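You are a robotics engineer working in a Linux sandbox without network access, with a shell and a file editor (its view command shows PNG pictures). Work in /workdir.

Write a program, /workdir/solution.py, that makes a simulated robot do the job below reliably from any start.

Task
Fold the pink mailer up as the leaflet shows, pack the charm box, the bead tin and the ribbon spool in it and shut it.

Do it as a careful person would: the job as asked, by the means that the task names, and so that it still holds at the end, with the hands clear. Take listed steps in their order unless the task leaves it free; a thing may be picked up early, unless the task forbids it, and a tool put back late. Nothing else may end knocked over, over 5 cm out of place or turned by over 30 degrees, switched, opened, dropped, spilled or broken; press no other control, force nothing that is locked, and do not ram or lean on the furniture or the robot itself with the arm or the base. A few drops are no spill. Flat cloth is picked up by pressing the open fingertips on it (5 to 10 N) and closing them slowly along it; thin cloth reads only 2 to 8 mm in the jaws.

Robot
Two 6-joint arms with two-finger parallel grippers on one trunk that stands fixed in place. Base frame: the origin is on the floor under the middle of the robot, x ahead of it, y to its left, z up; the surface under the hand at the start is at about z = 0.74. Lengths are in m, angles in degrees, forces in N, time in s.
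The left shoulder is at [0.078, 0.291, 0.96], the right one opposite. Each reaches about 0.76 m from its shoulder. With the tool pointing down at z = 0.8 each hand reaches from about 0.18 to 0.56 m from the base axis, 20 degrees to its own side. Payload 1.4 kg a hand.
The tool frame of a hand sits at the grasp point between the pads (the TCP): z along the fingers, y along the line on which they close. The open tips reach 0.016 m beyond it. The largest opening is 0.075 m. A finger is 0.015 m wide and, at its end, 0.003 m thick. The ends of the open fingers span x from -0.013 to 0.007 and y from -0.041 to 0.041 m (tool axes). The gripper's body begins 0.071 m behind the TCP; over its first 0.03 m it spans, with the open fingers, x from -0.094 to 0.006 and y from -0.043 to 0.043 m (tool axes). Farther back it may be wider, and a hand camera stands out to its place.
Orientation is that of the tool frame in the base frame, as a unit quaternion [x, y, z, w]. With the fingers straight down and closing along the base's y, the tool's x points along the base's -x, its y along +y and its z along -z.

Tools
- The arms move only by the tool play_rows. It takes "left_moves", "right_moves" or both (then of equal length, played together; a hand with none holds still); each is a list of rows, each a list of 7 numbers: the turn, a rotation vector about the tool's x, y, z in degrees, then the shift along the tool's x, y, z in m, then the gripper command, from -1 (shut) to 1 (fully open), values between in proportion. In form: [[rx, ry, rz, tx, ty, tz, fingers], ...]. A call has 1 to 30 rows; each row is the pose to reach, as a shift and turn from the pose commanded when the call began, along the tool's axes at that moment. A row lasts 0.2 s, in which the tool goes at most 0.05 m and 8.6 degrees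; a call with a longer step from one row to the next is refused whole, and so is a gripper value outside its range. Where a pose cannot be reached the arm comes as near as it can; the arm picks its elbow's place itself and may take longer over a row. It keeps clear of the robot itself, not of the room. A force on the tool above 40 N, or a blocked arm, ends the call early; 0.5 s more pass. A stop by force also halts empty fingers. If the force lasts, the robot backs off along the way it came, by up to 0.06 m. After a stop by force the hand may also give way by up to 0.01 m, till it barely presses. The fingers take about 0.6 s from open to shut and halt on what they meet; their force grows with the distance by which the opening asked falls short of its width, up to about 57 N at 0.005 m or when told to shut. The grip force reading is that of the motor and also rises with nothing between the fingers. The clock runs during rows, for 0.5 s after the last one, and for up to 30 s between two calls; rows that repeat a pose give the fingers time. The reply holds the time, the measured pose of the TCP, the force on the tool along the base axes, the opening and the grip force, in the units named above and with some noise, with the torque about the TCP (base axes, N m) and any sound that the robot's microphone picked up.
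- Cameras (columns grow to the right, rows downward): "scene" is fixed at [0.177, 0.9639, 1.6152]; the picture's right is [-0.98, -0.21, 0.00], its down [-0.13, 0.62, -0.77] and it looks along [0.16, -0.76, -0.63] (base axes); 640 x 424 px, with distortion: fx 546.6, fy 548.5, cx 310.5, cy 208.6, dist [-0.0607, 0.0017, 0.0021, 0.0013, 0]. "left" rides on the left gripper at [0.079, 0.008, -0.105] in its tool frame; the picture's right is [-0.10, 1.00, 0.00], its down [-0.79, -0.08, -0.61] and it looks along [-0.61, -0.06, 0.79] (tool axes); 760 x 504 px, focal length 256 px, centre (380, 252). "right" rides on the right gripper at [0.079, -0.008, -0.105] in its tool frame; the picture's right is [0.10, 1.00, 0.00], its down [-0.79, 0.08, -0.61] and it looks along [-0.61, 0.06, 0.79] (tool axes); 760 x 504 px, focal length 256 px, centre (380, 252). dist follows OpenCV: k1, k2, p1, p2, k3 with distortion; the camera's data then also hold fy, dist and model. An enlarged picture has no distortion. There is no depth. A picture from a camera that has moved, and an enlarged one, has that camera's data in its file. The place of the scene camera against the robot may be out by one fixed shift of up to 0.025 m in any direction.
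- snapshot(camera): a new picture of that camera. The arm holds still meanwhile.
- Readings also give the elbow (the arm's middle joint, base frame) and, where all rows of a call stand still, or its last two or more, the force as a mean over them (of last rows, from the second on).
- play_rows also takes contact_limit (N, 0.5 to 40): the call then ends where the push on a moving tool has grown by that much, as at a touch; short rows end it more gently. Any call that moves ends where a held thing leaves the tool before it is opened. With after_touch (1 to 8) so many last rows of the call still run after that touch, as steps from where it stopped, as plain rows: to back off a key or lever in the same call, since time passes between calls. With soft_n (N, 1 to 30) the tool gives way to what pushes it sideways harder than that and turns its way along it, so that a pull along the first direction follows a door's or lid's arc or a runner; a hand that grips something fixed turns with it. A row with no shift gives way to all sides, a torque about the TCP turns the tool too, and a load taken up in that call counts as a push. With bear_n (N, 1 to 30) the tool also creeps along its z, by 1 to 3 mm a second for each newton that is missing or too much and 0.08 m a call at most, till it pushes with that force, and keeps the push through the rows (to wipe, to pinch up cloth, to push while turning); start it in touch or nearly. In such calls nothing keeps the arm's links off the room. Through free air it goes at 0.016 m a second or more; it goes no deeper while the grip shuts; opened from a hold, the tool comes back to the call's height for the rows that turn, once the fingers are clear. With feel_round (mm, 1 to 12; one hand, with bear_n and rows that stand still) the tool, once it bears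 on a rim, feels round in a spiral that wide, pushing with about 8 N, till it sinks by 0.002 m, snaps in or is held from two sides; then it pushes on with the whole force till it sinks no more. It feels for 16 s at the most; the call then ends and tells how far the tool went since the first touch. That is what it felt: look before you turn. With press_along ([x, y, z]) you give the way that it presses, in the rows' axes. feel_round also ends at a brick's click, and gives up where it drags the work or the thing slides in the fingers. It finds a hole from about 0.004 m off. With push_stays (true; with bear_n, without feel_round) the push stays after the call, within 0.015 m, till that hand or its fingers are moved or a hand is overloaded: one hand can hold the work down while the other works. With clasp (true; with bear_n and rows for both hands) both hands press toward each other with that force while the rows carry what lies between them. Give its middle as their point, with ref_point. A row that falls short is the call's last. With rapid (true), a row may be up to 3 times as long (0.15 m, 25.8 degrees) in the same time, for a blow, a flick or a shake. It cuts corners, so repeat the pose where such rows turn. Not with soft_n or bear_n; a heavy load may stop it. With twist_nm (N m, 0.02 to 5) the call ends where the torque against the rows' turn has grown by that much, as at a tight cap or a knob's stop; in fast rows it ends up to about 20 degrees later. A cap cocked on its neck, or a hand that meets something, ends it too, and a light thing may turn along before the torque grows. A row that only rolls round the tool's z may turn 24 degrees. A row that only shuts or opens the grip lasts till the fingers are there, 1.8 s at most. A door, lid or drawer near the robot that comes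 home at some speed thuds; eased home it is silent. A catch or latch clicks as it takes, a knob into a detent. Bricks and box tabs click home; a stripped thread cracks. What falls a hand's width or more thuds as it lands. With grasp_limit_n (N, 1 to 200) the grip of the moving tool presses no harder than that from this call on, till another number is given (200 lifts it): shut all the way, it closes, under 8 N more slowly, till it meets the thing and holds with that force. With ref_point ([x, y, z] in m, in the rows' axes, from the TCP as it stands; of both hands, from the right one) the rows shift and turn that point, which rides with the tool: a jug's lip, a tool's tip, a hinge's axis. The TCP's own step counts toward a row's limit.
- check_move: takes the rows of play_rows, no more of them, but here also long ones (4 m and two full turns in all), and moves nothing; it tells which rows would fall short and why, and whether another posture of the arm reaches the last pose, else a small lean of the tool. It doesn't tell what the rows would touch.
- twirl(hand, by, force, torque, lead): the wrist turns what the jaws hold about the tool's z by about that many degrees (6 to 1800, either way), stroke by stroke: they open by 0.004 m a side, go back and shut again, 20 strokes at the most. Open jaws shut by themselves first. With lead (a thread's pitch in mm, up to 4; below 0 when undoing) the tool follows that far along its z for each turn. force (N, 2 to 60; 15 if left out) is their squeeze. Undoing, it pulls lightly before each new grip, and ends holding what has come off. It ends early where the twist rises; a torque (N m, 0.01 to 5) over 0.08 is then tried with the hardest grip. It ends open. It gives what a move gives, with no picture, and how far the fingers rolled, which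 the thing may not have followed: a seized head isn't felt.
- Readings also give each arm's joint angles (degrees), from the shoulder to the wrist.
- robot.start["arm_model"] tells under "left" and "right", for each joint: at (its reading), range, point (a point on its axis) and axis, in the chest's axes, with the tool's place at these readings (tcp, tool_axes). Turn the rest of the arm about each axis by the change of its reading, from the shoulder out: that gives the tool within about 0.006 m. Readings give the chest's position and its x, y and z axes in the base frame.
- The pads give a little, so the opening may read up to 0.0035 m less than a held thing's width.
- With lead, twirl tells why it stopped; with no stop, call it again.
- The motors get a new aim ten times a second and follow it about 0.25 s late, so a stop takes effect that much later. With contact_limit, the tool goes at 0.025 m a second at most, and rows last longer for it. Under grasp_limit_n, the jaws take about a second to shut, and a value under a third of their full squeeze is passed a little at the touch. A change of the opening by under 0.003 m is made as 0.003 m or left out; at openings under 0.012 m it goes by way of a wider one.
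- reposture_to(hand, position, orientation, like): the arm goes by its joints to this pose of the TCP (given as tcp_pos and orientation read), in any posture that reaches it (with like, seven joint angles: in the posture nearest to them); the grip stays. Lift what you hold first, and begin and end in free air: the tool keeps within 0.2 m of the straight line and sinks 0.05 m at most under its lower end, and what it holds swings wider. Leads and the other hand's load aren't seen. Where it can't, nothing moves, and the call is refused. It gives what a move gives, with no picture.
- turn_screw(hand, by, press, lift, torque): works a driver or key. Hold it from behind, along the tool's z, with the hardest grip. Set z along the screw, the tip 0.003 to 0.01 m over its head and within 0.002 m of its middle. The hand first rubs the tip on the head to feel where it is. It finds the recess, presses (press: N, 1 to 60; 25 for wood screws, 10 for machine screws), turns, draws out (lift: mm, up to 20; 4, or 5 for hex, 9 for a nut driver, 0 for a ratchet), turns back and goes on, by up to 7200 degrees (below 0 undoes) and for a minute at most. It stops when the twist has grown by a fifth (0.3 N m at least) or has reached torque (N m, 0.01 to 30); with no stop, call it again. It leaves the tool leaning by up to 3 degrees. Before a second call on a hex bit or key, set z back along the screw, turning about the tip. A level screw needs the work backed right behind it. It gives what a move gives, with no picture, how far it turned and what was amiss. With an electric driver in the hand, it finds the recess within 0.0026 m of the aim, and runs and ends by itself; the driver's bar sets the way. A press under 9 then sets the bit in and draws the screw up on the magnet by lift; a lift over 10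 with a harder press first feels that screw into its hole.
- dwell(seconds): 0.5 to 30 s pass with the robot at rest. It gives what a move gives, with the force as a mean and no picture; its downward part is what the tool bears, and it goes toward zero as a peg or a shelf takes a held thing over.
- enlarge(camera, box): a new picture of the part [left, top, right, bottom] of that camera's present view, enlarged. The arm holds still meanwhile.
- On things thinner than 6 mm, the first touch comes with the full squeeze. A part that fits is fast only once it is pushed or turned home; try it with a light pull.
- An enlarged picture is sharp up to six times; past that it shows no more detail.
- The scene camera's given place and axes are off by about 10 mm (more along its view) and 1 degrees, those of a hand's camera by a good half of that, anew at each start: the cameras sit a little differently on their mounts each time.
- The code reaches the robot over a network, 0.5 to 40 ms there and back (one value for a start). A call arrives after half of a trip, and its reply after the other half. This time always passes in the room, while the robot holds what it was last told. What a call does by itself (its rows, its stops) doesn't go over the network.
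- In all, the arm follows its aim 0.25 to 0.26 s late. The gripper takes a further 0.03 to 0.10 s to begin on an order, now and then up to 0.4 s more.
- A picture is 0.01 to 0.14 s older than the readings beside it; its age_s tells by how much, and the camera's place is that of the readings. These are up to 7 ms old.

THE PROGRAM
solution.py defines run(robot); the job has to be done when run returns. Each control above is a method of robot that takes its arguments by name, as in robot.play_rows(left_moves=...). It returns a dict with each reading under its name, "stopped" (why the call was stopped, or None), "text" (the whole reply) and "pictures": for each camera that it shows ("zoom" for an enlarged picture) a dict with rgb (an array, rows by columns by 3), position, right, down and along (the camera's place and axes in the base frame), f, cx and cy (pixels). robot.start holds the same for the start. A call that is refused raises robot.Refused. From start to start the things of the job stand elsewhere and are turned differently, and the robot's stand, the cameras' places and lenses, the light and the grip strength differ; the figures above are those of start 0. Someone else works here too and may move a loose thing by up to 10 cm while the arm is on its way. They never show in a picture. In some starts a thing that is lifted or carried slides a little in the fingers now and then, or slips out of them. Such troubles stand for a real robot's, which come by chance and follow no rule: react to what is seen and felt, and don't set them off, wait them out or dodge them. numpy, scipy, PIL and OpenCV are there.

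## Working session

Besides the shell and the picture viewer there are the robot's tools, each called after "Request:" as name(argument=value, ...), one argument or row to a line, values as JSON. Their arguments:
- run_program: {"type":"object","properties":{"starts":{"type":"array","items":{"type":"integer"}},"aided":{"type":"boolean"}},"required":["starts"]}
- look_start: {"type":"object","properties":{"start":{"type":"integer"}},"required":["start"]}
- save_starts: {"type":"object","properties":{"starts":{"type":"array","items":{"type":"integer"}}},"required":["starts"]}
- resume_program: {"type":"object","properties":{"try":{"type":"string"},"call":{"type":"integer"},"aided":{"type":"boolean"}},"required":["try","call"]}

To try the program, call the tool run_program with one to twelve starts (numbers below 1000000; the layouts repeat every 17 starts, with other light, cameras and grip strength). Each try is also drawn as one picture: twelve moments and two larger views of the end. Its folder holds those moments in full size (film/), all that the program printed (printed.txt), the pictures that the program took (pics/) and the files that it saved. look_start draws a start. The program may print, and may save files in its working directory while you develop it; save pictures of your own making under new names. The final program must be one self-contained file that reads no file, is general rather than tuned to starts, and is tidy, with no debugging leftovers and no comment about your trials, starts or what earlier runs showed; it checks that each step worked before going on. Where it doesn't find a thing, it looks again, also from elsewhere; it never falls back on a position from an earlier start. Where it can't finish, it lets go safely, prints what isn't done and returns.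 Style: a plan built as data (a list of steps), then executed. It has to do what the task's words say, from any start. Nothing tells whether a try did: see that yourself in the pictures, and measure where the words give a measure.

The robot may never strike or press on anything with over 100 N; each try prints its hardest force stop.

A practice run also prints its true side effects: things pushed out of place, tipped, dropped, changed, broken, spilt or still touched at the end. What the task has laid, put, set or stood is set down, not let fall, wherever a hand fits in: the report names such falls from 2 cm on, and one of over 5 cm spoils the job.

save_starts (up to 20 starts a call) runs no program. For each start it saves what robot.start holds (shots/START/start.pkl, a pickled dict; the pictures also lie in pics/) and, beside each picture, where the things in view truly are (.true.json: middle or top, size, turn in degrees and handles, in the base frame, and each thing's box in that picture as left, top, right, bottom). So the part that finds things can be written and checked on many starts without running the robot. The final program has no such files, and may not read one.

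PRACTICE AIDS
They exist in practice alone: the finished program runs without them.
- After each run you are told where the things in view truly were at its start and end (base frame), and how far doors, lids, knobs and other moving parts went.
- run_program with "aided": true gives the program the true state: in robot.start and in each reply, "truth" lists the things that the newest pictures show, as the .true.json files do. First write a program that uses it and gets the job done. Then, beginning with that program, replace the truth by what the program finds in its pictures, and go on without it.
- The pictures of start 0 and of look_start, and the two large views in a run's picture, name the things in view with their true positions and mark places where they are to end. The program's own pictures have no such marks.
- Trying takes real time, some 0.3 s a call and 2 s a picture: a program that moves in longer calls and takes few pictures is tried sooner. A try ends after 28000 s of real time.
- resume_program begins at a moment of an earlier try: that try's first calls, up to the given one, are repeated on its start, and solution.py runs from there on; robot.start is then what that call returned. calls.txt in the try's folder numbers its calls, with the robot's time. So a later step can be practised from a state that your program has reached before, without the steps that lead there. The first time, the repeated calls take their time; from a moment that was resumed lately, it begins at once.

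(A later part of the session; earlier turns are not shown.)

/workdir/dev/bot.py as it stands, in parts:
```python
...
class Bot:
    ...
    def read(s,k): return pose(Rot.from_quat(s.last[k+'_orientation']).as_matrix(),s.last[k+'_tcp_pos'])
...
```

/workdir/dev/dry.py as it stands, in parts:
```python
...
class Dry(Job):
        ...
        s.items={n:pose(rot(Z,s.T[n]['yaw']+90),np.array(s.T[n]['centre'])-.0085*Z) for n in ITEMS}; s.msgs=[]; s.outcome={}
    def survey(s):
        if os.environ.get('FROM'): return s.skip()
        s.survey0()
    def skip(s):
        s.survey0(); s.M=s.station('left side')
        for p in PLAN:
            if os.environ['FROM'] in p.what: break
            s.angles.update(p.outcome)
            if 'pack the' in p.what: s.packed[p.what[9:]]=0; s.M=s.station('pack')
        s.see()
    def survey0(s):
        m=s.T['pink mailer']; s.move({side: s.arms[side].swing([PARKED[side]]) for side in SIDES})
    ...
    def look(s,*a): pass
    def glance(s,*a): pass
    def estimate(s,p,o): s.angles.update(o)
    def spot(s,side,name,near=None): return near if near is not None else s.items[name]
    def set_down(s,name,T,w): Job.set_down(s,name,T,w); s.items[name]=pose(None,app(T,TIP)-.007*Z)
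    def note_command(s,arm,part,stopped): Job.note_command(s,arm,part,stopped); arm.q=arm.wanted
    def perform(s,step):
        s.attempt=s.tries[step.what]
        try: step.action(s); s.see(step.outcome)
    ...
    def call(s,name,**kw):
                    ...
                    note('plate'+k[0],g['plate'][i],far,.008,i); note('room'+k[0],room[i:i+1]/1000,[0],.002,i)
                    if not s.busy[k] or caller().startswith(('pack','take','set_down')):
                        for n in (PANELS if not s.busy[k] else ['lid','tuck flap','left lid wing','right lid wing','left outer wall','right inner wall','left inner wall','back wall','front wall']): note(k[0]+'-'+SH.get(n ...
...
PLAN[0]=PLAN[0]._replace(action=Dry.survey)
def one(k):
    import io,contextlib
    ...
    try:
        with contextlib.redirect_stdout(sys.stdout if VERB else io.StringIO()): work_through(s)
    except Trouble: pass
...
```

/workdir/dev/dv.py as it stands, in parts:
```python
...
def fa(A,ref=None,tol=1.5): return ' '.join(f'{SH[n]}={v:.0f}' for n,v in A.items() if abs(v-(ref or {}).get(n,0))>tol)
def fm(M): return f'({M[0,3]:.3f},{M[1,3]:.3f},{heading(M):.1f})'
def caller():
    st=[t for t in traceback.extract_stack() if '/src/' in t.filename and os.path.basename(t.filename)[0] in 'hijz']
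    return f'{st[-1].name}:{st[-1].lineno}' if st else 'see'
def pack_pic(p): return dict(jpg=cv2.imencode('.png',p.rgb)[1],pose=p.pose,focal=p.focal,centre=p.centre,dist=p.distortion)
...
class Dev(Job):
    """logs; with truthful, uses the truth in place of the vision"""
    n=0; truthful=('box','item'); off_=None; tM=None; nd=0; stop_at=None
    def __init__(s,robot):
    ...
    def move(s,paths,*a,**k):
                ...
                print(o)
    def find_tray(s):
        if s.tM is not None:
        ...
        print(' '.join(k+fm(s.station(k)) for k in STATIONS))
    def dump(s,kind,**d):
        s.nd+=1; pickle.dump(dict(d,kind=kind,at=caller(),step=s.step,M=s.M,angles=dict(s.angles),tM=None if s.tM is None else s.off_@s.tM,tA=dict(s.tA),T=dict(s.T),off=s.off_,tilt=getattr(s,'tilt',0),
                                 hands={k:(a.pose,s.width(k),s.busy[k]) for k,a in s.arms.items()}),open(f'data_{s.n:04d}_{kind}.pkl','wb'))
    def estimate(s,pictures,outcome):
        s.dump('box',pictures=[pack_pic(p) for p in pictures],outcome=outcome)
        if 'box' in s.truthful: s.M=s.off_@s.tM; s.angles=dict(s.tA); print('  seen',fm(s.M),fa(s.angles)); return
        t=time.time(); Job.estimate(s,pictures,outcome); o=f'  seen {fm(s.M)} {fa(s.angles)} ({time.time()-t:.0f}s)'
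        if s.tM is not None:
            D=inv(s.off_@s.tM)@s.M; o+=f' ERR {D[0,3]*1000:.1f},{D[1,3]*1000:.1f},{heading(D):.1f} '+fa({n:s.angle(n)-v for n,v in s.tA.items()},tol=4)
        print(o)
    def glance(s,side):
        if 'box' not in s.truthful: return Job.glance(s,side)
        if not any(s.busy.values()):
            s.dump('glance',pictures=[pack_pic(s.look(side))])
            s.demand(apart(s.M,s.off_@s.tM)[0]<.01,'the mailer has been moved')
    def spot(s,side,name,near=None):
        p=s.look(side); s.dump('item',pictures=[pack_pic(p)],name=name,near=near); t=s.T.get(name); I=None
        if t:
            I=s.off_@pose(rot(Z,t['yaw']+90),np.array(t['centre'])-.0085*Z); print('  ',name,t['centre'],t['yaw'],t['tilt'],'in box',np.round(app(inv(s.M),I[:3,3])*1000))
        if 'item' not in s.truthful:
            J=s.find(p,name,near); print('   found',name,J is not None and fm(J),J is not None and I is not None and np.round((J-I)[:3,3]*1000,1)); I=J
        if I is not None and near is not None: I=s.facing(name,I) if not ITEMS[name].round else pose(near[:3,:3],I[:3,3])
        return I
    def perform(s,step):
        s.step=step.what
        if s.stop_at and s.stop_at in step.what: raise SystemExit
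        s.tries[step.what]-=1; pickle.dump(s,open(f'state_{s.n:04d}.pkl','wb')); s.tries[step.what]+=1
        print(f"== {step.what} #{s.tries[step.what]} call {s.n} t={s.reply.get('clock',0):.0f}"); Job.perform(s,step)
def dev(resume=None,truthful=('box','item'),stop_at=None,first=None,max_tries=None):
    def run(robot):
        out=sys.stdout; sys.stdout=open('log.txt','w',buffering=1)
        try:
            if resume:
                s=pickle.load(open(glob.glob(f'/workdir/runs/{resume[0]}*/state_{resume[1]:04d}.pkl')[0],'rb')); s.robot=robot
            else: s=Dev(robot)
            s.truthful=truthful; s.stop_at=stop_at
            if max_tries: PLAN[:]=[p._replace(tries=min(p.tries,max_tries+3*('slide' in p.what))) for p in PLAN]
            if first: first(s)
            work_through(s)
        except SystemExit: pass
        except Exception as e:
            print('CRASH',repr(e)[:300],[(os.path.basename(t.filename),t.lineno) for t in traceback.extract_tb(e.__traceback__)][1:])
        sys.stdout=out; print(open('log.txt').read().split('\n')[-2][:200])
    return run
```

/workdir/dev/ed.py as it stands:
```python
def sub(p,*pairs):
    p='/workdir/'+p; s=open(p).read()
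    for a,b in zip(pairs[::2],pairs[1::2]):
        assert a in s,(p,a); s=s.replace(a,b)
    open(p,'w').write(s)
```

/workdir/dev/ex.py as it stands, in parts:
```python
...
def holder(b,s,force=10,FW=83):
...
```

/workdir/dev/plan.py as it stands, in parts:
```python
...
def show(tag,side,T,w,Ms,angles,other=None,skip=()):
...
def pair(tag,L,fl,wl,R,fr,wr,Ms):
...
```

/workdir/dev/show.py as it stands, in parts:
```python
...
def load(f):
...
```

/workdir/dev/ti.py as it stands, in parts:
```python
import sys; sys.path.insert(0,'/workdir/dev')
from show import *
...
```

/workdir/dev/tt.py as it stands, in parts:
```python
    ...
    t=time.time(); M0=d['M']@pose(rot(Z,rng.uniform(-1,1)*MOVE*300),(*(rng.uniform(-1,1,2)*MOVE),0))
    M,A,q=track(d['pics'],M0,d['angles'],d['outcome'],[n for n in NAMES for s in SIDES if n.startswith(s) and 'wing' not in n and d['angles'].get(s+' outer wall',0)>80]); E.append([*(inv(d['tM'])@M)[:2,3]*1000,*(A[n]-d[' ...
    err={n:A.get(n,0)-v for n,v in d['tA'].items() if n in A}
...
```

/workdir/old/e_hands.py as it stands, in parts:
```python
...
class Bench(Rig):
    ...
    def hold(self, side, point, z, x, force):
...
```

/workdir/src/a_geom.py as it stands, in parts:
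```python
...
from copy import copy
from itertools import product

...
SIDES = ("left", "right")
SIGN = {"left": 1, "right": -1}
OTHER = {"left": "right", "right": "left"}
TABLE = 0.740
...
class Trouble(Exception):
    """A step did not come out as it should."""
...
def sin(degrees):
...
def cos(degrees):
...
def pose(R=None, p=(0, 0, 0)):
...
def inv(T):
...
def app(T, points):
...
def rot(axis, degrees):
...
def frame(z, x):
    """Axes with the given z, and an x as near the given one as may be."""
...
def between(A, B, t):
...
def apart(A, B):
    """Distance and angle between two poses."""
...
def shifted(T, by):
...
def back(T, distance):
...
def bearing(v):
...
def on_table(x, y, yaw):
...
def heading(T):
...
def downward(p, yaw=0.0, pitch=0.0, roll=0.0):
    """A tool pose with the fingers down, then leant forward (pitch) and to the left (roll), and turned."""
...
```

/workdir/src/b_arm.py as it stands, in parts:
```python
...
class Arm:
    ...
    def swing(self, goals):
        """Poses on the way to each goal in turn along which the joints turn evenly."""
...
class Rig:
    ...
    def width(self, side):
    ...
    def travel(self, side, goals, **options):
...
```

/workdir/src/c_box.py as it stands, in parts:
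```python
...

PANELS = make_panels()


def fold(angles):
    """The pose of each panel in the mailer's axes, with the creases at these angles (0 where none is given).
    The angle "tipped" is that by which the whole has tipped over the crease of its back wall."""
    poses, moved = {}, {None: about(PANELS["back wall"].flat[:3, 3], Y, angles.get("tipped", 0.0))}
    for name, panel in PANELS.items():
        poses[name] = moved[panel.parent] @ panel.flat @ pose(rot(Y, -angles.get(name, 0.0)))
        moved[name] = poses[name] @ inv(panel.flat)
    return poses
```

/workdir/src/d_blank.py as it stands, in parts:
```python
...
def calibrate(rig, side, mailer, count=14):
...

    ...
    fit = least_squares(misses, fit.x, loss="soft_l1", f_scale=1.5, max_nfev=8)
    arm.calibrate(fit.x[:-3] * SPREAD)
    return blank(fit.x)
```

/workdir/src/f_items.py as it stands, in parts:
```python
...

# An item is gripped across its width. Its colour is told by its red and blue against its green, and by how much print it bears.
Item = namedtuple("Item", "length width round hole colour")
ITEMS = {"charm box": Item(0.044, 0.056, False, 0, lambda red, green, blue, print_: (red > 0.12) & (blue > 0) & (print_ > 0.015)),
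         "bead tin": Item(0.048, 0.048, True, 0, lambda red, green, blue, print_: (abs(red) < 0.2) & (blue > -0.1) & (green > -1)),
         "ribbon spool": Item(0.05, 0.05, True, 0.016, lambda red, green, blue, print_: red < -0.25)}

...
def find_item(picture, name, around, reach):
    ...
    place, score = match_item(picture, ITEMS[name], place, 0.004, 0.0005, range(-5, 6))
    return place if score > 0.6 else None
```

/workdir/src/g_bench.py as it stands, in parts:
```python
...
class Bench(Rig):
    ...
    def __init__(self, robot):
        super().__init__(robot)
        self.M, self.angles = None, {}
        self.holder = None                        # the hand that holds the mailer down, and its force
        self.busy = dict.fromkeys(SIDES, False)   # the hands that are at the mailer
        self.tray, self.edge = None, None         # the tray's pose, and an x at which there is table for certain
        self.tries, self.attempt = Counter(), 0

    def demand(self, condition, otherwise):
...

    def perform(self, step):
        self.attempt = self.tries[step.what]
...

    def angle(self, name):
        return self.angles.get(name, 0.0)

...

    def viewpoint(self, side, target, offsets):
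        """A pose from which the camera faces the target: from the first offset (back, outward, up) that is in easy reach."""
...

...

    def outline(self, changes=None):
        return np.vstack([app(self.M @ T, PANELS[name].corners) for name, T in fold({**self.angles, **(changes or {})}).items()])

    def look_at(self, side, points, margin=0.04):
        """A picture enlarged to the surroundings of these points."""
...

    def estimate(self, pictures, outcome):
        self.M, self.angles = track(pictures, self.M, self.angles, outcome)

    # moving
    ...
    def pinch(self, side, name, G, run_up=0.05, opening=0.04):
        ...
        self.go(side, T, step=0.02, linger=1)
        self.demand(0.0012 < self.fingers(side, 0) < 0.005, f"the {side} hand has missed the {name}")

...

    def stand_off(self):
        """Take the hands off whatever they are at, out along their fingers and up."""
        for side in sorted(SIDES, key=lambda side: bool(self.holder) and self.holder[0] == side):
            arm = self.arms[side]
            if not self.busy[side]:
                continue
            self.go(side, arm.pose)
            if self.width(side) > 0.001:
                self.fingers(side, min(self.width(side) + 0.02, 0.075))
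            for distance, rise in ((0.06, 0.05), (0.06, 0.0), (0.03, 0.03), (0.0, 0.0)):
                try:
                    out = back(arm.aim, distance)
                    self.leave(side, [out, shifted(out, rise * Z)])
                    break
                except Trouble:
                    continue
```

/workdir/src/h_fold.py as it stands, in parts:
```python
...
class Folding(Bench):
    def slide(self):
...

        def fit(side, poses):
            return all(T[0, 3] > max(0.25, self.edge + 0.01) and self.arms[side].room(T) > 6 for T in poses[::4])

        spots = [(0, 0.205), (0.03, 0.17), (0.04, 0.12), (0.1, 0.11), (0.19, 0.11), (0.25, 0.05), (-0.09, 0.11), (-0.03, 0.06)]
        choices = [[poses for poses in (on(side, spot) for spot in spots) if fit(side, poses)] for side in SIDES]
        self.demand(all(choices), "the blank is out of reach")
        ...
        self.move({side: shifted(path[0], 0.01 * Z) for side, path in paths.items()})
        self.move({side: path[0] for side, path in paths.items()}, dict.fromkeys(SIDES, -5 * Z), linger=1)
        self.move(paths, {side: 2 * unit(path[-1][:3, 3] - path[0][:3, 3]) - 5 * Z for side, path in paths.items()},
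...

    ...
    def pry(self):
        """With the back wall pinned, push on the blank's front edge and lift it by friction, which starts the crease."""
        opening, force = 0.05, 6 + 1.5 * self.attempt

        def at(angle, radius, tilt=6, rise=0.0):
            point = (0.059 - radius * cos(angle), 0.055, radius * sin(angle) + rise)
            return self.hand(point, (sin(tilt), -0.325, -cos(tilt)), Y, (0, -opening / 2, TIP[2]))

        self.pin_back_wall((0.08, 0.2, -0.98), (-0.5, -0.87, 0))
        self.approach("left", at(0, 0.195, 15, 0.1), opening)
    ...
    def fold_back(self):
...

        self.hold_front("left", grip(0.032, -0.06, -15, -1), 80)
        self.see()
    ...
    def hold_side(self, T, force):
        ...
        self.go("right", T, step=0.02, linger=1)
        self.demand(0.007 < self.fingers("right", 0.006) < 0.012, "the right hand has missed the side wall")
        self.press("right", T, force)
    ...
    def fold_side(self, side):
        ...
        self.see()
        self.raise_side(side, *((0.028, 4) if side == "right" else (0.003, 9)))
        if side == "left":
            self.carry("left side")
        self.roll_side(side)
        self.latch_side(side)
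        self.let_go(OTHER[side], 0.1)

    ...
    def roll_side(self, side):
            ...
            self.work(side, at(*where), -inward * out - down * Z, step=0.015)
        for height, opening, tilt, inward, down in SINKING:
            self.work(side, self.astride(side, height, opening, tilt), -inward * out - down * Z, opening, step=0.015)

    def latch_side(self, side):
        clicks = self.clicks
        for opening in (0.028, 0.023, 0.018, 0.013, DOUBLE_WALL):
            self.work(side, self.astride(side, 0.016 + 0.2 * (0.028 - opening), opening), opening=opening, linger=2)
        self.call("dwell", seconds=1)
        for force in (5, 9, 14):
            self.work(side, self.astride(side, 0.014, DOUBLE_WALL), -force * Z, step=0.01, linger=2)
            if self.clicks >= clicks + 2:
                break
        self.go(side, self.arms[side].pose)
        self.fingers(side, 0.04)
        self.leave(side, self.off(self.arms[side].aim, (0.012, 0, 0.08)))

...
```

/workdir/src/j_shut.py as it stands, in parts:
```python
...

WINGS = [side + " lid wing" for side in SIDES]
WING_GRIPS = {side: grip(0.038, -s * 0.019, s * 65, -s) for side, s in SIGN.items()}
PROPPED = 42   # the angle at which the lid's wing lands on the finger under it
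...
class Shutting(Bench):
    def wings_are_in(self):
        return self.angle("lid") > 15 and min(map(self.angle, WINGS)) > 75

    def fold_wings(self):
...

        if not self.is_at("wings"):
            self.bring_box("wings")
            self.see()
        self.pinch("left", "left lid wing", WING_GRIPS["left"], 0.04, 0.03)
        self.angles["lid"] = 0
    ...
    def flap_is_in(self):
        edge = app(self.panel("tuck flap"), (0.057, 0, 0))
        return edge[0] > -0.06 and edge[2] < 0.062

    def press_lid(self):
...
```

```bash
cd /workdir; export OMP_NUM_THREADS=1; cp -r src old/src_083; python3 - <<'E'
import sys; sys.path.insert(0,'/workdir/dev')
from ed import sub
def cut(p,a,b,new):
    s=open(p).read(); i=s.index(a); j=s.index(b,i) if b else len(s); open(p,'w').write(s[:i]+new+s[j:])
g='src/g_bench.py'
sub(g,'''        self.M, self.angles = None, {}
''','''        self.M, self.angles = None, {}
        self.sure = False                         # whether the last look bore that out
        self.latched = set()                      # the sides whose tabs have clicked in
''','''        self.tries, self.attempt = Counter(), 0
''','''        self.tries, self.attempt = Counter(), 1
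''')
cut(g,'    def perform(','    def angle(','''    def manages(self, what, action, *arguments):
        try:
            action(*arguments)
        except (Trouble, self.robot.Refused) as trouble:
            print(f"Trouble as it went to {what}: {trouble}")
            return False
        return True

    def perform(self, step):
        """Try a step, take the hands off if it goes wrong, and look at what has come of it."""
        self.tries[step.what] += 1
        self.attempt = self.tries[step.what]
        if not self.manages(step.what, step.action, self):
            self.manages("let go", self.stand_off)
        if self.M is not None and not self.manages("look", self.see, step.outcome):
            self.manages("raise the hands", self.rise)
            self.manages("look", self.see, step.outcome)

''')
cut(g,'    def viewpoint(','    def outline(','''    def viewpoint(self, side, target, offsets, askance=0):
        """A pose from which the camera faces the target, past the fingers: from the first offset (back, outward, up)
        that is in easy reach."""
        arm, best = self.arms[side], (-np.inf, None)
        for ahead, aside, up in offsets:
            sight = np.array([ahead, -SIGN[side] * aside, -up])
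            for swivel in (0, 30, 60):
                R = frame(sight, rot(Z, SIGN[side] * swivel) @ (sight * (-1, -1, 0))) @ rot(X, SIGN[side] * askance) @ rot(Y, 19)
                T = pose(R, target - sight - R @ arm.mount[:3, 3])
                room = min(arm.room(T), 500 * (T[0, 3] - 0.2))
                if room > 12:
                    return T
                best = max(best, (room, T), key=lambda pair: pair[0])
        return best[1]

    def lookout(self, side, higher=0.0):
        offsets = product((0.13, 0.2, 0.07), (0.26 - higher, 0.33), (0.31 + higher, 0.26))
        return self.viewpoint(side, app(self.M, (0.04, 0, 0.04)), offsets, 16)

    def see(self, outcome=None):
        """Bring the free hands to their lookouts and find the mailer's pose and its creases' angles anew; if in doubt,
        or if it has gone far, once more. The outcome holds the angles that creases were meant to take since the last look."""
        free = [side for side in SIDES if not self.busy[side]]
        for higher, margin in ((0, 0.04), (0.05, 0.15)):
            self.move({side: self.arms[side].swing([self.lookout(side, higher)]) for side in free}, step=0.04, linger=1)
            expected, around = self.M, np.vstack([self.outline(), self.outline(outcome)])
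            self.estimate([self.look_at(side, around, margin) for side in free], outcome or {})
            if self.sure and apart(expected, self.M)[0] < 0.05:
                return

    def glance(self, side):
        """Make sure, from where the hand is, that the mailer has not been moved in the meantime."""
        if not any(self.busy.values()):
            self.demand(in_place(self.look(side), self.M, self.angles), "the mailer has been moved")

''')
sub(g,'def look_at(self, side, points, margin=0.04)','def look_at(self, side, points, margin)',
'''        self.M, self.angles = track(pictures, self.M, self.angles, outcome)
''','''        self.M, self.angles, agreement = track(pictures, self.M, self.angles, outcome, self.locked())
        self.sure = agreement > 0.75

    def locked(self):
        return [name for side in self.latched for name in side_wall(side)] + WINGS * int(self.angle("lid") > 45)
''','self.fingers(side, 0) < 0.005','self.fingers(side, 0, grasp_limit_n=200) < 0.005')
cut(g,'    def stand_off(',None,'''    def stand_off(self):
        """Take the hands off whatever they are at, out along their fingers and up."""
        for side in sorted(SIDES, key=lambda side: bool(self.holder) and self.holder[0] == side):
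            arm = self.arms[side]
            if not self.busy[side]:
                continue
            self.manages("ease off", self.go, side, arm.pose)
            if self.width(side) > 0.001:
                self.manages("open the hand", self.fingers, side, min(self.width(side) + 0.015, 0.075))
            for distance, rise in ((0.06, 0.05), (0.06, 0.0), (0.03, 0.03), (0.0, 0.05)):
                out = back(arm.aim, distance)
                if self.manages("draw back", self.go, side, [out, shifted(out, rise * Z)]):
                    break
        self.busy, self.holder = dict.fromkeys(SIDES, False), None

    def rise(self):
        for side, arm in self.arms.items():
            self.manages("raise a hand", self.go, side, [back(arm.pose, 0.04), shifted(back(arm.pose, 0.04), 0.06 * Z)])


''')
sub('src/c_box.py','''PANELS = make_panels()
''','''PANELS = make_panels()
WINGS = [side + " lid wing" for side in SIDES]


def ears(side, angle):
    return {f"{side} {end} ear": angle for end in ("front", "back")}


def side_wall(side):
    """The angles of a side wall that is locked over its ears."""
    return {**ears(side, 90), side + " outer wall": 90, side + " wall top": 81, side + " inner wall": 99}
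''')
sub('src/j_shut.py','WINGS = [side + " lid wing" for side in SIDES]\n','',
'''        return self.angle("lid") > 15 and min(map(self.angle, WINGS)) > 75''','''        return self.angle("lid") > 45 or (self.angle("lid") > 15 and min(map(self.angle, WINGS)) > 70)''',
'''        if not self.is_at("wings"):
            self.bring_box("wings")
            self.see()
''','','''        edge = app(self.panel("tuck flap"), (0.057, 0, 0))
        return edge[0] > -0.06 and edge[2] < 0.062
''','''        return self.angle("lid") > 72 and self.angle("lid") + self.angle("tuck flap") > 155
''')
h='src/h_fold.py'
sub(h,'''        def fit(side, poses):
            return all(T[0, 3] > max(0.25, self.edge + 0.01) and self.arms[side].room(T) > 6 for T in poses[::4])
''','''        def fit(side, poses):
            slipped = app(inv(self.M), app(poses[4], TIP))[:2].tolist()
            return (cv2.pointPolygonTest(np.float32(OUTLINE), slipped, False) > 0 or poses[0][2, 2] < -0.95) and all(
                T[0, 3] > max(0.25, self.edge + 0.01) and self.arms[side].room(T) > 6 for T in poses[::4])
''','dict.fromkeys(SIDES, -5 * Z), linger=1)','dict.fromkeys(SIDES, -5 * Z), step=0.007, linger=1)',
'6 + 1.5 * self.attempt','4.5 + 1.5 * self.attempt','(sin(tilt), -0.325, -cos(tilt))','(sin(tilt), -0.35, -cos(tilt))',
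'(0.08, 0.2, -0.98), (-0.5, -0.87, 0)','(-0.08, 0.28, -0.96), (-0.3, -0.95, 0)','grip(0.032, -0.06, -15, -1), 80)','grip(0.032, -0.06, -15, -1), 72)',
'self.fingers("right", 0.006) <','self.fingers("right", 0.006, grasp_limit_n=200) <',
'''        self.raise_side(side, *((0.028, 4) if side == "right" else (0.003, 9)))
        if side == "left":
            self.carry("left side")
        self.roll_side(side)
        self.latch_side(side)
''','''        clicks = self.clicks
        if self.side_is_up(side) and self.angle(side + " wall top") + self.angle(side + " inner wall") > 130:
            self.carry(side + " side")
            self.approach(side, self.astride(side, 0.1, 0.046), 0.046)
        else:
            self.raise_side(side, *((0.028, 4) if side == "right" else (0.003, 9)))
            if side == "left":
                self.carry("left side")
            self.roll_side(side)
        self.latch_side(side, clicks + 2)
''','''        for height, opening, tilt, inward, down in SINKING:
            self.work(side, self.astride(side, height, opening, tilt), -inward * out - down * Z, opening, step=0.015)
''','')
cut(h,'    def latch_side(',None,'''    def latch_side(self, side, clicks):
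        """Go down round the double wall, close on it, and stroke the inner wall down until that many clicks are heard."""
        for height, opening, tilt, inward, down in SINKING:
            self.work(side, self.astride(side, height, opening, tilt), -inward * SIGN[side] * Y - down * Z, opening, step=0.015)
        for opening in (0.028, 0.023, 0.018):
            self.work(side, self.astride(side, 0.016 + 0.2 * (0.028 - opening), opening), opening=opening, linger=2)
        for squeeze in (0, 0.0005, 0.001, 0.002):
            self.work(side, self.astride(side, 0.021, 0.013), opening=0.013, linger=2)
            self.work(side, self.astride(side, 0.021, DOUBLE_WALL), opening=DOUBLE_WALL - squeeze, linger=4)
            for force in (5, 9, 14):
                if self.clicks < clicks:
                    self.work(side, self.astride(side, 0.016, DOUBLE_WALL), -force * Z, step=0.01, linger=2)
            self.go(side, self.arms[side].pose)
            if self.clicks >= clicks:
                self.latched.add(side)
                self.angles.update(side_wall(side))
                break
            self.fingers(side, 0.014)
        self.fingers(side, 0.04)
        self.leave(side, self.off(self.arms[side].aim, (0.012, 0, 0.08)))


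''')
sub('src/f_items.py','"length width round hole colour"','"length width round hole least colour"','False, 0, lambda','False, 0, 0.6,\n                           lambda','True, 0, lambda','True, 0, 0.75,\n                          lambda','0.016, lambda','0.016, 0.7,\n                              lambda','score > 0.6','score > ITEMS[name].least',
'and by how much print it bears.','and by how much print\n# it bears; it counts as found where a match scores at least so much.')
sub('src/d_blank.py','''    arm.calibrate(fit.x[:-3] * SPREAD)
''','''    arm.calibrate(fit.x[:-3] * SPREAD)
    rig.misfit = np.sqrt(np.mean(fit.fun ** 2))
    if rig.misfit > 5:
        arm.calibrate(0 * SPREAD)
        raise Trouble("the views of the blank do not agree")
''')
E
cat > src/i_pack.py <<'E'
# ---------------------------------------------------------------- packing

LEANS = range(-12, 48, 3)
# The items go in a row across the box, clear of the lid's wings: where each lands, and whereto it then slides.
ROW = {"charm box": (0.05, 0.05), "bead tin": (-0.006, 0.002), "ribbon spool": (-0.055, -0.049)}


class Packing(Bench):

    def __init__(self, robot):
        super().__init__(robot)
        self.places = {}    # where the items were seen last
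        self.end = None     # the side at which the row begins: 1 left, -1 right
        self.load = None    # the item in the left hand, and the hand's poses since it took it

    def inside(self, place):
        return (np.abs(app(inv(self.M), place[:3, 3])[:2]) < (0.055, 0.083)).all()

    def is_packed(self, name):
        if name not in self.places or self.end is None:
            return False
        ahead, aside, _ = app(inv(self.M), self.places[name][:3, 3])
        return abs(ahead) < 0.02 and abs(aside) + ITEMS[name].length / 2 < 0.0795 and self.end * aside > ROW[name][1] - 0.007

    def spot(self, picture, name, around, reach):
        """The item's pose on the tray, in the box or on the table, or None."""
        place = find_item(picture, name, on_table(*around[:2, 3], heading(around)) @ pose(None, TRAY_FLOOR * Z), reach)
        if place is not None:
            on_tray = (np.abs(app(inv(self.tray), place[:3, 3])[:2]) < TRAY_HALF + 0.01).all()
            sight = app(place, ITEM_HEIGHT * Z) - picture.pose[:3, 3]
            place = shifted(place, sight / sight[2] * ((CARD if self.inside(place) else TRAY_FLOOR * on_tray) - TRAY_FLOOR))
            self.places[name] = place
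        return place

    def over_tray(self):
        """A pose of the left hand from which its camera sees the tray and the table between it and the box."""
        middle = (2 * self.tray[:3, 3] + self.M[:3, 3]) / 3
        return self.viewpoint("left", middle, product((0.12, 0.2, 0.05), (0.08, 0.16), (0.36, 0.3)))

    def over_box(self):
        return max((self.in_box(0.0045 * -lean - 0.005, 0.11) @ item_grip(lean) for lean in (0, 4, 8)), key=self.arms["left"].room)

    def look_for(self, name):
        """The item's pose, from above the tray or else from other sides."""
        middle = between(self.tray, self.M, 0.4)
        for side, T in (("left", self.over_tray()), ("left", self.over_box()), *((side, self.lookout(side)) for side in SIDES)):
            self.travel(side, [shifted(T, max(0, TABLE + 0.2 - T[2, 3]) * Z), T], opening=0.075, linger=1)
            picture = self.look(side)
            found = {other: self.spot(picture, other, middle, 0.3) for other in ITEMS if not self.is_packed(other)}
            if found[name] is not None:
                return found[name]
        raise Trouble(f"the {name} is not to be seen")

    def facing(self, name, place):
        """The item's pose with its x along the row, or away from the left shoulder and clear of the lid, as its shape allows."""
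        away = bearing(place[:3, 3] - self.arms["left"].points[0])
        away = np.interp(app(inv(self.M), place[:3, 3])[0], (0.1, 0.18), (heading(self.M) + 10, away))
        turn = ((heading(self.M) - 90 if self.near_box(place) else away) - heading(place) + 180) % 360 - 180
        return place @ pose(rot(Z, turn if ITEMS[name].round else 180 * round(turn / 180)))

    def near_box(self, place):
        return (np.abs(app(inv(self.M), place[:3, 3])[:2]) < (0.08, 0.165)).all()

    def in_box(self, aside, height=0.0):
        return self.M @ pose(rot(Z, -90), (-0.001, aside, CARD + height))

    def ease(self, lean, places):
        """How well the left arm reaches these places with the hand at this lean."""
        rooms = [self.arms["left"].room(shifted(P, height * Z) @ item_grip(lean)) for P in places for height in (0, 0.06)]
        return min(*rooms, 25) - 0.1 * abs(lean - 19)

    def best_way(self, name, place):
        """The hand's lean, and the end at which the row begins or else a stop on the tray from which the item can go on."""
        now = [app(inv(self.M), place[:3, 3])[1]] * int(self.inside(place))
        ways = [(self.ease(lean, [place, *(self.in_box(end * aside) for aside in ROW[name])]), lean, end)
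                for end in ([self.end] if any(map(self.is_packed, ITEMS)) else [1, -1])
                for lean in LEANS if all(hand_fits(lean, aside) for aside in [end * ROW[name][0], *now])]
        ease, lean, end = max(ways, default=(0, 0, 0))
        if ease > 3:
            return lean, end, None
        stops = [self.facing(name, self.tray @ pose(None, (x, 0, TRAY_FLOOR))) for x in (0, -0.045, 0.045, -0.09, 0.09)]
        stop = next(P for P in stops if all(apart(P, other)[0] > 0.06 for n, other in self.places.items() if n != name))
        ease, lean = max((self.ease(lean, [place, stop]), lean) for lean in LEANS if all(hand_fits(lean, aside) for aside in now))
        self.demand(ease > 0, f"the {name} is out of reach")
        return lean, self.end, stop

    def pack(self, name):
        """Hover over the item until it is seen to lie still, take it, and put it in the box or nearer to it."""
        place = self.facing(name, self.look_for(name))
        for _ in range(4):
            lean, self.end, stop = self.best_way(name, place)
            G, inside = item_grip(lean), self.inside(place)
            self.travel("left", shifted(place @ G, (0.085 if self.near_box(place) else 0.05) * Z),
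                        opening=ITEMS[name].width + 0.008 if inside else 0.075, linger=1)
            before, place = place, self.spot(self.look("left"), name, place, 0.12)
            self.demand(place is not None, f"the {name} is no longer there")
            place = self.facing(name, place)
            if apart(before, place)[0] < 0.008:
                break
        self.take(name, place @ G)
        if stop is not None:
            self.bear([shifted(T @ G, (0.075 if inside else 0.035) * Z) for T in (place, stop)])
            self.set_down(stop @ G, 0.05)
            return
        if not inside:
            gate = self.off(self.in_box(max(0.2, app(inv(self.M), place[:3, 3])[1] - 0.02), 0.075) @ G, -0.02 * X)
            level = shifted(place @ G, 0.075 * Z)
            self.bear([level, pose(between(level, gate, 0.5)[:3, :3], gate[:3, 3]), gate])
            self.demand(in_place(self.look("left"), self.M, self.angles), "the box has been moved")
        self.put_in(name, G, 0.004 if inside else 0.078)

    def take(self, name, T):
        self.busy["left"] = True
        self.go("left", [shifted(T, 0.025 * Z), T], step=0.02, linger=1)
        self.fingers("left", 0, grasp_limit_n=15)
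        self.call("dwell", seconds=0.7)
        self.demand(abs(self.width("left") - ITEMS[name].width + 0.001) < 0.005, f"the hand has missed the {name}")
        self.load = name, [T]
        self.places.pop(name)
        self.go("left", shifted(T, 0.03 * Z), carrying=True)

    def holds(self):
        return self.load is not None and self.width("left") > ITEMS[self.load[0]].width - 0.008

    def bear(self, poses):
        self.travel("left", poses, carrying=True, linger=1)
        self.load[1].extend(poses)
        self.demand(self.holds(), f"the {self.load[0]} has slipped out")

    def put_in(self, name, G, height):
        """Over the wall, see how the item sits in the fingers; land it beside the others, slide it up to them and look."""
        landing, slot = self.end * np.array(ROW[name])
        self.bear([self.in_box(landing, max(height, 0.03)) @ G])
        expected = self.arms["left"].pose @ inv(G)
        held = find_item(self.look("left"), name, expected, 0.015)
        if held is not None:
            G = shifted(G, -app(inv(expected), held[:3, 3]) * X)
        self.go("left", [self.in_box(landing, h) @ G for h in (max(height, 0.03), 0.025)], step=0.02, carrying=True)
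        self.go("left", [self.in_box(aside, 0.004) @ G for aside in (landing, slot)], step=0.01, carrying=True)
        self.set_down(self.in_box(slot) @ G, 0.085)
        self.travel("left", self.over_box(), linger=1)
        picture = self.look("left")
        self.estimate([picture], {})
        for other in [name, *filter(self.is_packed, ITEMS)]:
            self.spot(picture, other, self.in_box(0), 0.07)

    def set_down(self, T, height):
        """Set the load down with the hand at this pose, and lift the hand off it to that height."""
        self.go("left", [shifted(T, 0.004 * Z), T], [0 * Z, -0.4 * Z], step=0.01, linger=1, carrying=True)
        self.go("left", self.arms["left"].pose)
        self.fingers("left", ITEMS[self.load[0]].width + 0.006)
        self.load = None
        self.leave("left", [shifted(T, 0.025 * Z), shifted(T, height * Z)], step=0.025)

    def put_back(self):
        way = self.load[1]
        self.go("left", [*way[:0:-1], shifted(way[0], 0.02 * Z)])
        self.set_down(way[0], 0.085)

    def stand_off(self):
        if self.holds():
            self.manages(f"put the {self.load[0]} back", self.put_back)
        self.load = None
        super().stand_off()


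def item_grip(lean):
    R = downward((0, 0, 0), 0, lean)[:3, :3]
    return pose(R, 0.007 * Z - R @ TIP)


def hand_fits(lean, aside):
    """Whether the fingers, which widen toward their backs, and the camera keep clear of both side walls."""
    return (-0.021 - aside) / 0.0016 <= lean <= np.interp(aside, (-0.045, -0.02, 0, 0.05), (24, 40, 42, 15))


E
cat > src/z_plan.py <<'E'
# ---------------------------------------------------------------- the job

class Job(Folding, Packing, Shutting):

    def survey(self):
        """Find the blank, and calibrate both arms on it."""
        self.M, aside = None, 0.05 * (self.attempt - 1)
        self.move({side: self.arms[side].swing([shifted(PARKED[side], -SIGN[side] * aside * Y)]) for side in SIDES}, linger=1)
        mailer, score = find_blank([*map(self.look, SIDES), Picture(self.call("snapshot", camera="scene")["pictures"]["scene"])])
        self.demand(score > 0.5, "the blank is not to be seen")
        for side in ("right", "left"):
            self.travel(OTHER[side], PARKED[OTHER[side]])
            mailer = calibrate(self, side, mailer)
        self.M, self.angles, self.edge = mailer, {}, app(mailer, np.c_[OUTLINE, 0 * OUTLINE[:, 0]])[:, 0].min()

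    def find_tray(self):
        target = np.array([0.42, 0.14 + 0.08 * (self.attempt // 2) * (-1) ** self.attempt, TABLE])
        self.travel("left", self.viewpoint("left", target, [(0.14, 0.1, 0.38), (0.1, 0.1, 0.33)]), linger=1)
        tray, score = find_tray([self.look("left")])
        self.demand(score > 0.45, "the tray is not to be seen")
        self.tray = tray


# A step: what it is, how it is done, the creases' angles that it should leave, how it is known to be done,
# the steps that have to hold before each try at it, and how often it is tried.
Step = namedtuple("Step", "what action outcome done needs tries", defaults=((), 4))

SLIDE = Step("slide the blank between the hands", Job.slide, {}, lambda job: job.is_at("pry", 0.02, 7), tries=12)
SQUARE = Step("turn the mailer square to the robot", Job.turn_round, {}, lambda job: job.is_at("right ears", 0.06, 22))
EARS = {side: Step(f"fold the {side} ears in", partial(Job.fold_ears, side=side), ears(side, 98),
                   lambda job, side=side: job.side_is_up(side) or all(map(job.ear_is_in, ears(side, 0))), [SQUARE])
        for side in SIDES}
UPRIGHT = Step("stand both walls upright", Job.straighten, {"front wall": 88, "back wall": 81},
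               lambda job: job.side_is_up("right") or (
                   job.angle("back wall") > 73 and job.angle("front wall") > 84 and job.is_at("right side")))
BRING = {station: Step(f"bring the box {where}", partial(Job.bring_box, station=station), {}, partial(Job.is_at, name=station))
         for station, where in (("pack", "to the tray"), ("wings", "between the hands"))}
WINGS_IN = Step("fold the lid's wings in", Job.fold_wings, {"lid": 27, **dict.fromkeys(WINGS, 86)}, Job.wings_are_in,
                [BRING["wings"]])
TUCK = Step("tuck the flap in", Job.tuck, {"lid": 90, "tuck flap": 89}, Job.flap_is_in, [WINGS_IN])

PLAN = [
    Step("find the mailer", Job.survey, {}, lambda job: job.M is not None and job.sure),
    Step("find the tray", Job.find_tray, {}, lambda job: job.tray is not None),
    Step("pry the front of the blank up", Job.pry, {"back wall": 16, "tipped": 16},
         lambda job: job.angle("back wall") > 8, [SLIDE], 5),
    Step("start the back crease", Job.tip_up, {"back wall": 48, "tipped": 48}, lambda job: job.angle("back wall") > 32),
    Step("fold the front wall up", Job.fold_front, {"tipped": 0, "back wall": 44, "front wall": 85},
         lambda job: job.angle("front wall") > 70),
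    Step("fold the back wall up", Job.fold_back, {"back wall": 80, "lid": -21}, lambda job: job.angle("back wall") > 68),
    EARS["right"],
    EARS["left"],
    *(Step(f"roll the {side} side wall over and lock it", partial(Job.fold_side, side=side),
           {**side_wall(side), "front wall": 89, "back wall": 90}, lambda job, side=side: side in job.latched, needs)
      for side, needs in (("right", [EARS["right"], UPRIGHT]), ("left", [EARS["left"]]))),
    *(Step(f"pack the {name}", partial(Job.pack, name=name), {}, partial(Job.is_packed, name=name), [BRING["pack"]], 7)
      for name in ITEMS),
    WINGS_IN,
    TUCK,
    Step("press the lid home", Job.press_lid, {"lid": 91, "tuck flap": 89}, lambda job: job.angle("lid") > 86, [TUCK]),
]


def due(job, step):
    """The step itself, or the first of those that it needs which does not hold."""
    return next((due(job, need) for need in step.needs if not need.done(job)), step)


def work_through(job, plan):
    for number, step in enumerate(plan):
        while not step.done(job):
            now = due(job, step)
            if job.tries[now.what] == now.tries:
                print(f"Could not {now.what}. Not done: {'; '.join(step.what for step in plan[number:])}.")
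                return
            job.perform(now)
    print("The mailer is folded, packed and shut.")


def run(robot):
    work_through(Job(robot), PLAN)
E
sed -i 's/^from itertools import product/from functools import partial\nfrom itertools import product/' src/a_geom.py
```

```text
(no output)
```

```bash
cd /workdir; export OMP_NUM_THREADS=1; python3 - <<'E'
import sys; sys.path.insert(0,'/workdir/dev')
from ed import sub
def cut(p,a,b,new):
    s=open(p).read(); i=s.index(a); j=s.index(b,i) if b else len(s); open(p,'w').write(s[:i]+new+s[j:])
sub('src/i_pack.py','''        self.places = {}    # where the items were seen last
''','''        self.places = {}    # the poses of the items that were last seen outside the box
        self.stowed = {}    # the places of the others, in the box's axes
''','''name not in self.places or''','''name not in self.stowed or''','''app(inv(self.M), self.places[name][:3, 3])''','''self.stowed[name]''',
'''            self.places[name] = place
        return place
''','''            self.forget(name)
            if self.inside(place):
                self.stowed[name] = app(inv(self.M), place[:3, 3])
            else:
                self.places[name] = place
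        return place

    def forget(self, name):
        self.places.pop(name, None)
        self.stowed.pop(name, None)
''','0.0045 * -lean - 0.005','-0.008','        self.places.pop(name)\n','        self.forget(name)\n',
'''        stop = next(P for P in stops if all(apart(P, other)[0] > 0.06 for n, other in self.places.items() if n != name))
''','''        stop = max(stops, key=lambda P: min([0.06] + [apart(P, other)[0] for n, other in self.places.items() if n != name]))
''','0.004 if inside else 0.078','0.03 if inside else 0.078','max(height, 0.03)','height','shifted(way[0], 0.02 * Z)','shifted(way[0], 0.04 * Z)')
sub('src/z_plan.py','''WINGS_IN = Step(''','''PACKED = [Step(f"pack the {name}", partial(Job.pack, name=name), {}, partial(Job.is_packed, name=name), [BRING["pack"]], 7)
          for name in ITEMS]
WINGS_IN = Step(''','[BRING["wings"]])','[*PACKED, BRING["wings"]])','''    *(Step(f"pack the {name}", partial(Job.pack, name=name), {}, partial(Job.is_packed, name=name), [BRING["pack"]], 7)
      for name in ITEMS),
''','    *PACKED,\n')
d='dev/dv.py'
cut(d,'    def find_tray(s):','    def dump(','')
cut(d,'    def estimate(s,',None,'''    def estimate(s,pictures,outcome):
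        if s.off_ is None and s.tM is not None: s.off_=s.M@inv(s.tM); print('calibrated',fm(s.M),'true',fm(s.tM))
        s.dump('box',pictures=[pack_pic(p) for p in pictures],outcome=outcome,locked=s.locked())
        t=time.process_time(); Job.estimate(s,pictures,outcome); o=f'  seen {fm(s.M)} {fa({n:v for n,v in s.angles.items() if n not in s.locked()},tol=4)} q{LAST["track"][2]:.2f} {time.process_time()-t:.0f}s'
        if s.tM is not None:
            D=inv(s.off_@s.tM)@s.M; o+=f' ERR {D[0,3]*1000:.1f},{D[1,3]*1000:.1f},{heading(D):.1f} '+fa({n:s.angle(n)-v for n,v in s.tA.items()},tol=4.5)
        print(o)
    def spot(s,p,name,around,reach):
        J=Job.spot(s,p,name,around,reach); t=s.T.get(name); o=f'   {name} q{LAST["match_item"][1]:.2f} '+(fm(J) if J is not None else 'NONE')+f' {np.round(s.stowed[name][:2]*1000) if name in s.stowed else ""}'
        if t and s.off_ is not None:
            I=app(s.off_,np.array(t['centre'])-.0085*Z); o+=f' true tilt {t["tilt"]} inbox {np.round(app(inv(s.off_@s.tM),I)*1000)}'+(f' err {np.round((J[:3,3]-I)*1000)}' if J is not None else '')
        if J is None: s.dump('item',pictures=[pack_pic(p)],name=name)
        print(o); return J
    def perform(s,step):
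        s.step=step.what
        if s.stop_at and s.stop_at in step.what: raise SystemExit
        s.top=LAST['top']; pickle.dump(s,open(f'state_{s.n:04d}.pkl','wb'))
        print(f"== {step.what} #{s.tries[step.what]+1} call {s.n} t={s.reply.get('clock',0):.0f}")
        if step.what in s.hooks: s.hooks[step.what](s)
        Job.perform(s,step)
        if 'tray' in step.what and 'find' in step.what and s.tray is not None: print('tray',fm(s.tray),' '.join(k+fm(s.station(k)) for k in STATIONS))
LAST={}; Dev.hooks={}
def _watch(name,show=None):
    f=globals()[name]
    def g(*a,**k):
        r=LAST[name]=f(*a,**k)
        if show: print('  ',name,show(r,*a))
        return r
    globals()[name]=g
for _n in ('track','match_item'): _watch(_n)
if not os.environ.get('QUIET') and not sys.argv[0].endswith(('tt.py','ti.py','dry.py')):
    _watch('find_blank',lambda r,*a:f'{fm(r[0])} {r[1]:.2f}'); _watch('find_tray',lambda r,*a:f'{fm(r[0])} {r[1]:.2f}'); _watch('calibrate',lambda r,rig,*a:f'{fm(r)} misfit {rig.misfit:.2f}')
_due=due
def due(job,step):
    if sys._getframe(1).f_code.co_name=='work_through': LAST['top']=[p.what for p in PLAN].index(step.what)
    return _due(job,step)
def dev(resume=None,stop_at=None,first=None,hooks={}):
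    def run(robot):
        out=sys.stdout; sys.stdout=open('log.txt','w',buffering=1); Dev.hooks=hooks
        try:
            if resume:
                s=pickle.load(open(glob.glob(f'/workdir/runs/{resume[0]}*/state_{resume[1]:04d}.pkl')[0],'rb')); s.robot=robot
            else: s=Dev(robot); s.top=0
            s.stop_at=stop_at
            if first: first(s)
            work_through(s,PLAN[s.top:])
        except SystemExit: pass
        except Exception as e:
            print('CRASH',repr(e)[:300],[(os.path.basename(t.filename),t.lineno) for t in traceback.extract_tb(e.__traceback__)][1:])
        sys.stdout=out; print(open('log.txt').read().split('\\n')[-2][:200])
    return run
''')
cut(d,'    def glance(','XXXX','') if 'def glance' in open(d).read() else None
sub(d,"n=0; truthful=('box','item'); off_","n=0; off_","tM=None if s.tM is None else","tM=None if s.off_ is None else","in 'hijz']","in 'hijz' and t.name!='work_through']")
y='dev/dry.py'
cut(y,'    def survey(s):','    def survey0','''    def survey(s): s.survey0(); s.sure=True
''')
sub(y,"    def estimate(s,p,o): s.angles.update(o)\n    def spot(s,side,name,near=None): return near if near is not None else s.items[name]\n    def set_down(s,name,T,w): Job.set_down(s,name,T,w); s.items[name]=pose(None,app(T,TIP)-.007*Z)\n",
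"""    def estimate(s,p,o): s.angles.update(o); s.sure=True
    def spot(s,p,name,around,reach):
        P=s.items[name]; s.forget(name)
        if s.inside(P): s.stowed[name]=app(inv(s.M),P[:3,3])
        else: s.places[name]=P
        return P
    def holds(s): return s.load is not None
    def latch_side(s,side,c): s.clicks=c; Job.latch_side(s,side,c)
    def set_down(s,T,h): n=s.load[0]; Job.set_down(s,T,h); s.items[n]=pose(rot(Z,bearing(np.cross(T[:3,1],Z))),app(T,TIP)-.007*Z)
""","s.attempt=s.tries[step.what]","s.tries[step.what]+=1; s.attempt=s.tries[step.what]","work_through(s)","""
            k0=0
            if os.environ.get('FROM'):
                s.survey(); s.M=s.station('left side'); s.latched=set(SIDES); s.tries['x']=1
                while os.environ['FROM'] not in PLAN[k0].what: s.angles.update(PLAN[k0].outcome); k0+=1
                s.see()
            work_through(s,PLAN[k0:])""","startswith(('pack','take','set_down'))","startswith(('pack','take','set_down','bear','put_in'))",
"def one(k):","import dv; dv.in_place=lambda *a:True; dv.find_item=lambda *a:None\ndef one(k):")
sub('dev/tt.py',"[n for n in NAMES for s in SIDES if n.startswith(s) and 'wing' not in n and d['angles'].get(s+' outer wall',0)>80]","d['locked']")
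E
time python3 dev/dry.py 2>&1 | cut -c1-150 | awk '{ if ($0 ~ /TROUBLE|Trace|Error|File/ || $0 ~ /^see|^look_for|^bear|^put_in|^pack|^pry|^slide|hands/) print }'
```

```text
4 TROUBLE find the mailer the right hand cannot reach [0.306 -0.449 0.992] [37, 107]
9 TROUBLE find the mailer the right hand cannot reach [0.245 -0.332 0.988] [37, 107]
15 TROUBLE turn the mailer square to the robot the right hand cannot reach [0.299 -0.379 0.993] [37, 107]
16 TROUBLE find the mailer the right hand cannot reach [0.242 -0.348 0.988] [37, 107]
see(find the mailer roomr 0:-4 1:-4 5:-5 6:-4 14:-3 15:-7
slide:42 roomr 0:-1 1:-1 2:1 5:-1 6:-1 14:-1 15:-3
see(slide the blank be roomr all -6..-3
see(pry the front of t roomr all -6..-3
see(start the back cre roomr all -6..-3
see(fold the front wal roomr all 1..1
see(fold the back wall roomr all 1..1
see(turn the mailer sq roomr all -5..-3
see(fold the right ear roomr all -5..-3
see(fold the left ears roomr all -4..-3
see(stand both walls u roomr all -4..-2
see(roll the right sid roomr all -4..-2
see(roll the left side roomr all -2..-2
put_in:148 l-RIW all 6..7
put_in:148 l-LIW 1:6 5:5 11:6 12:6
bear:135 rooml 5:0
slide:47 plater 7:6
pack:102 l-LLW 11:8
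real	1m36.821s
user	2m41.328s
sys	0m0.357s
```

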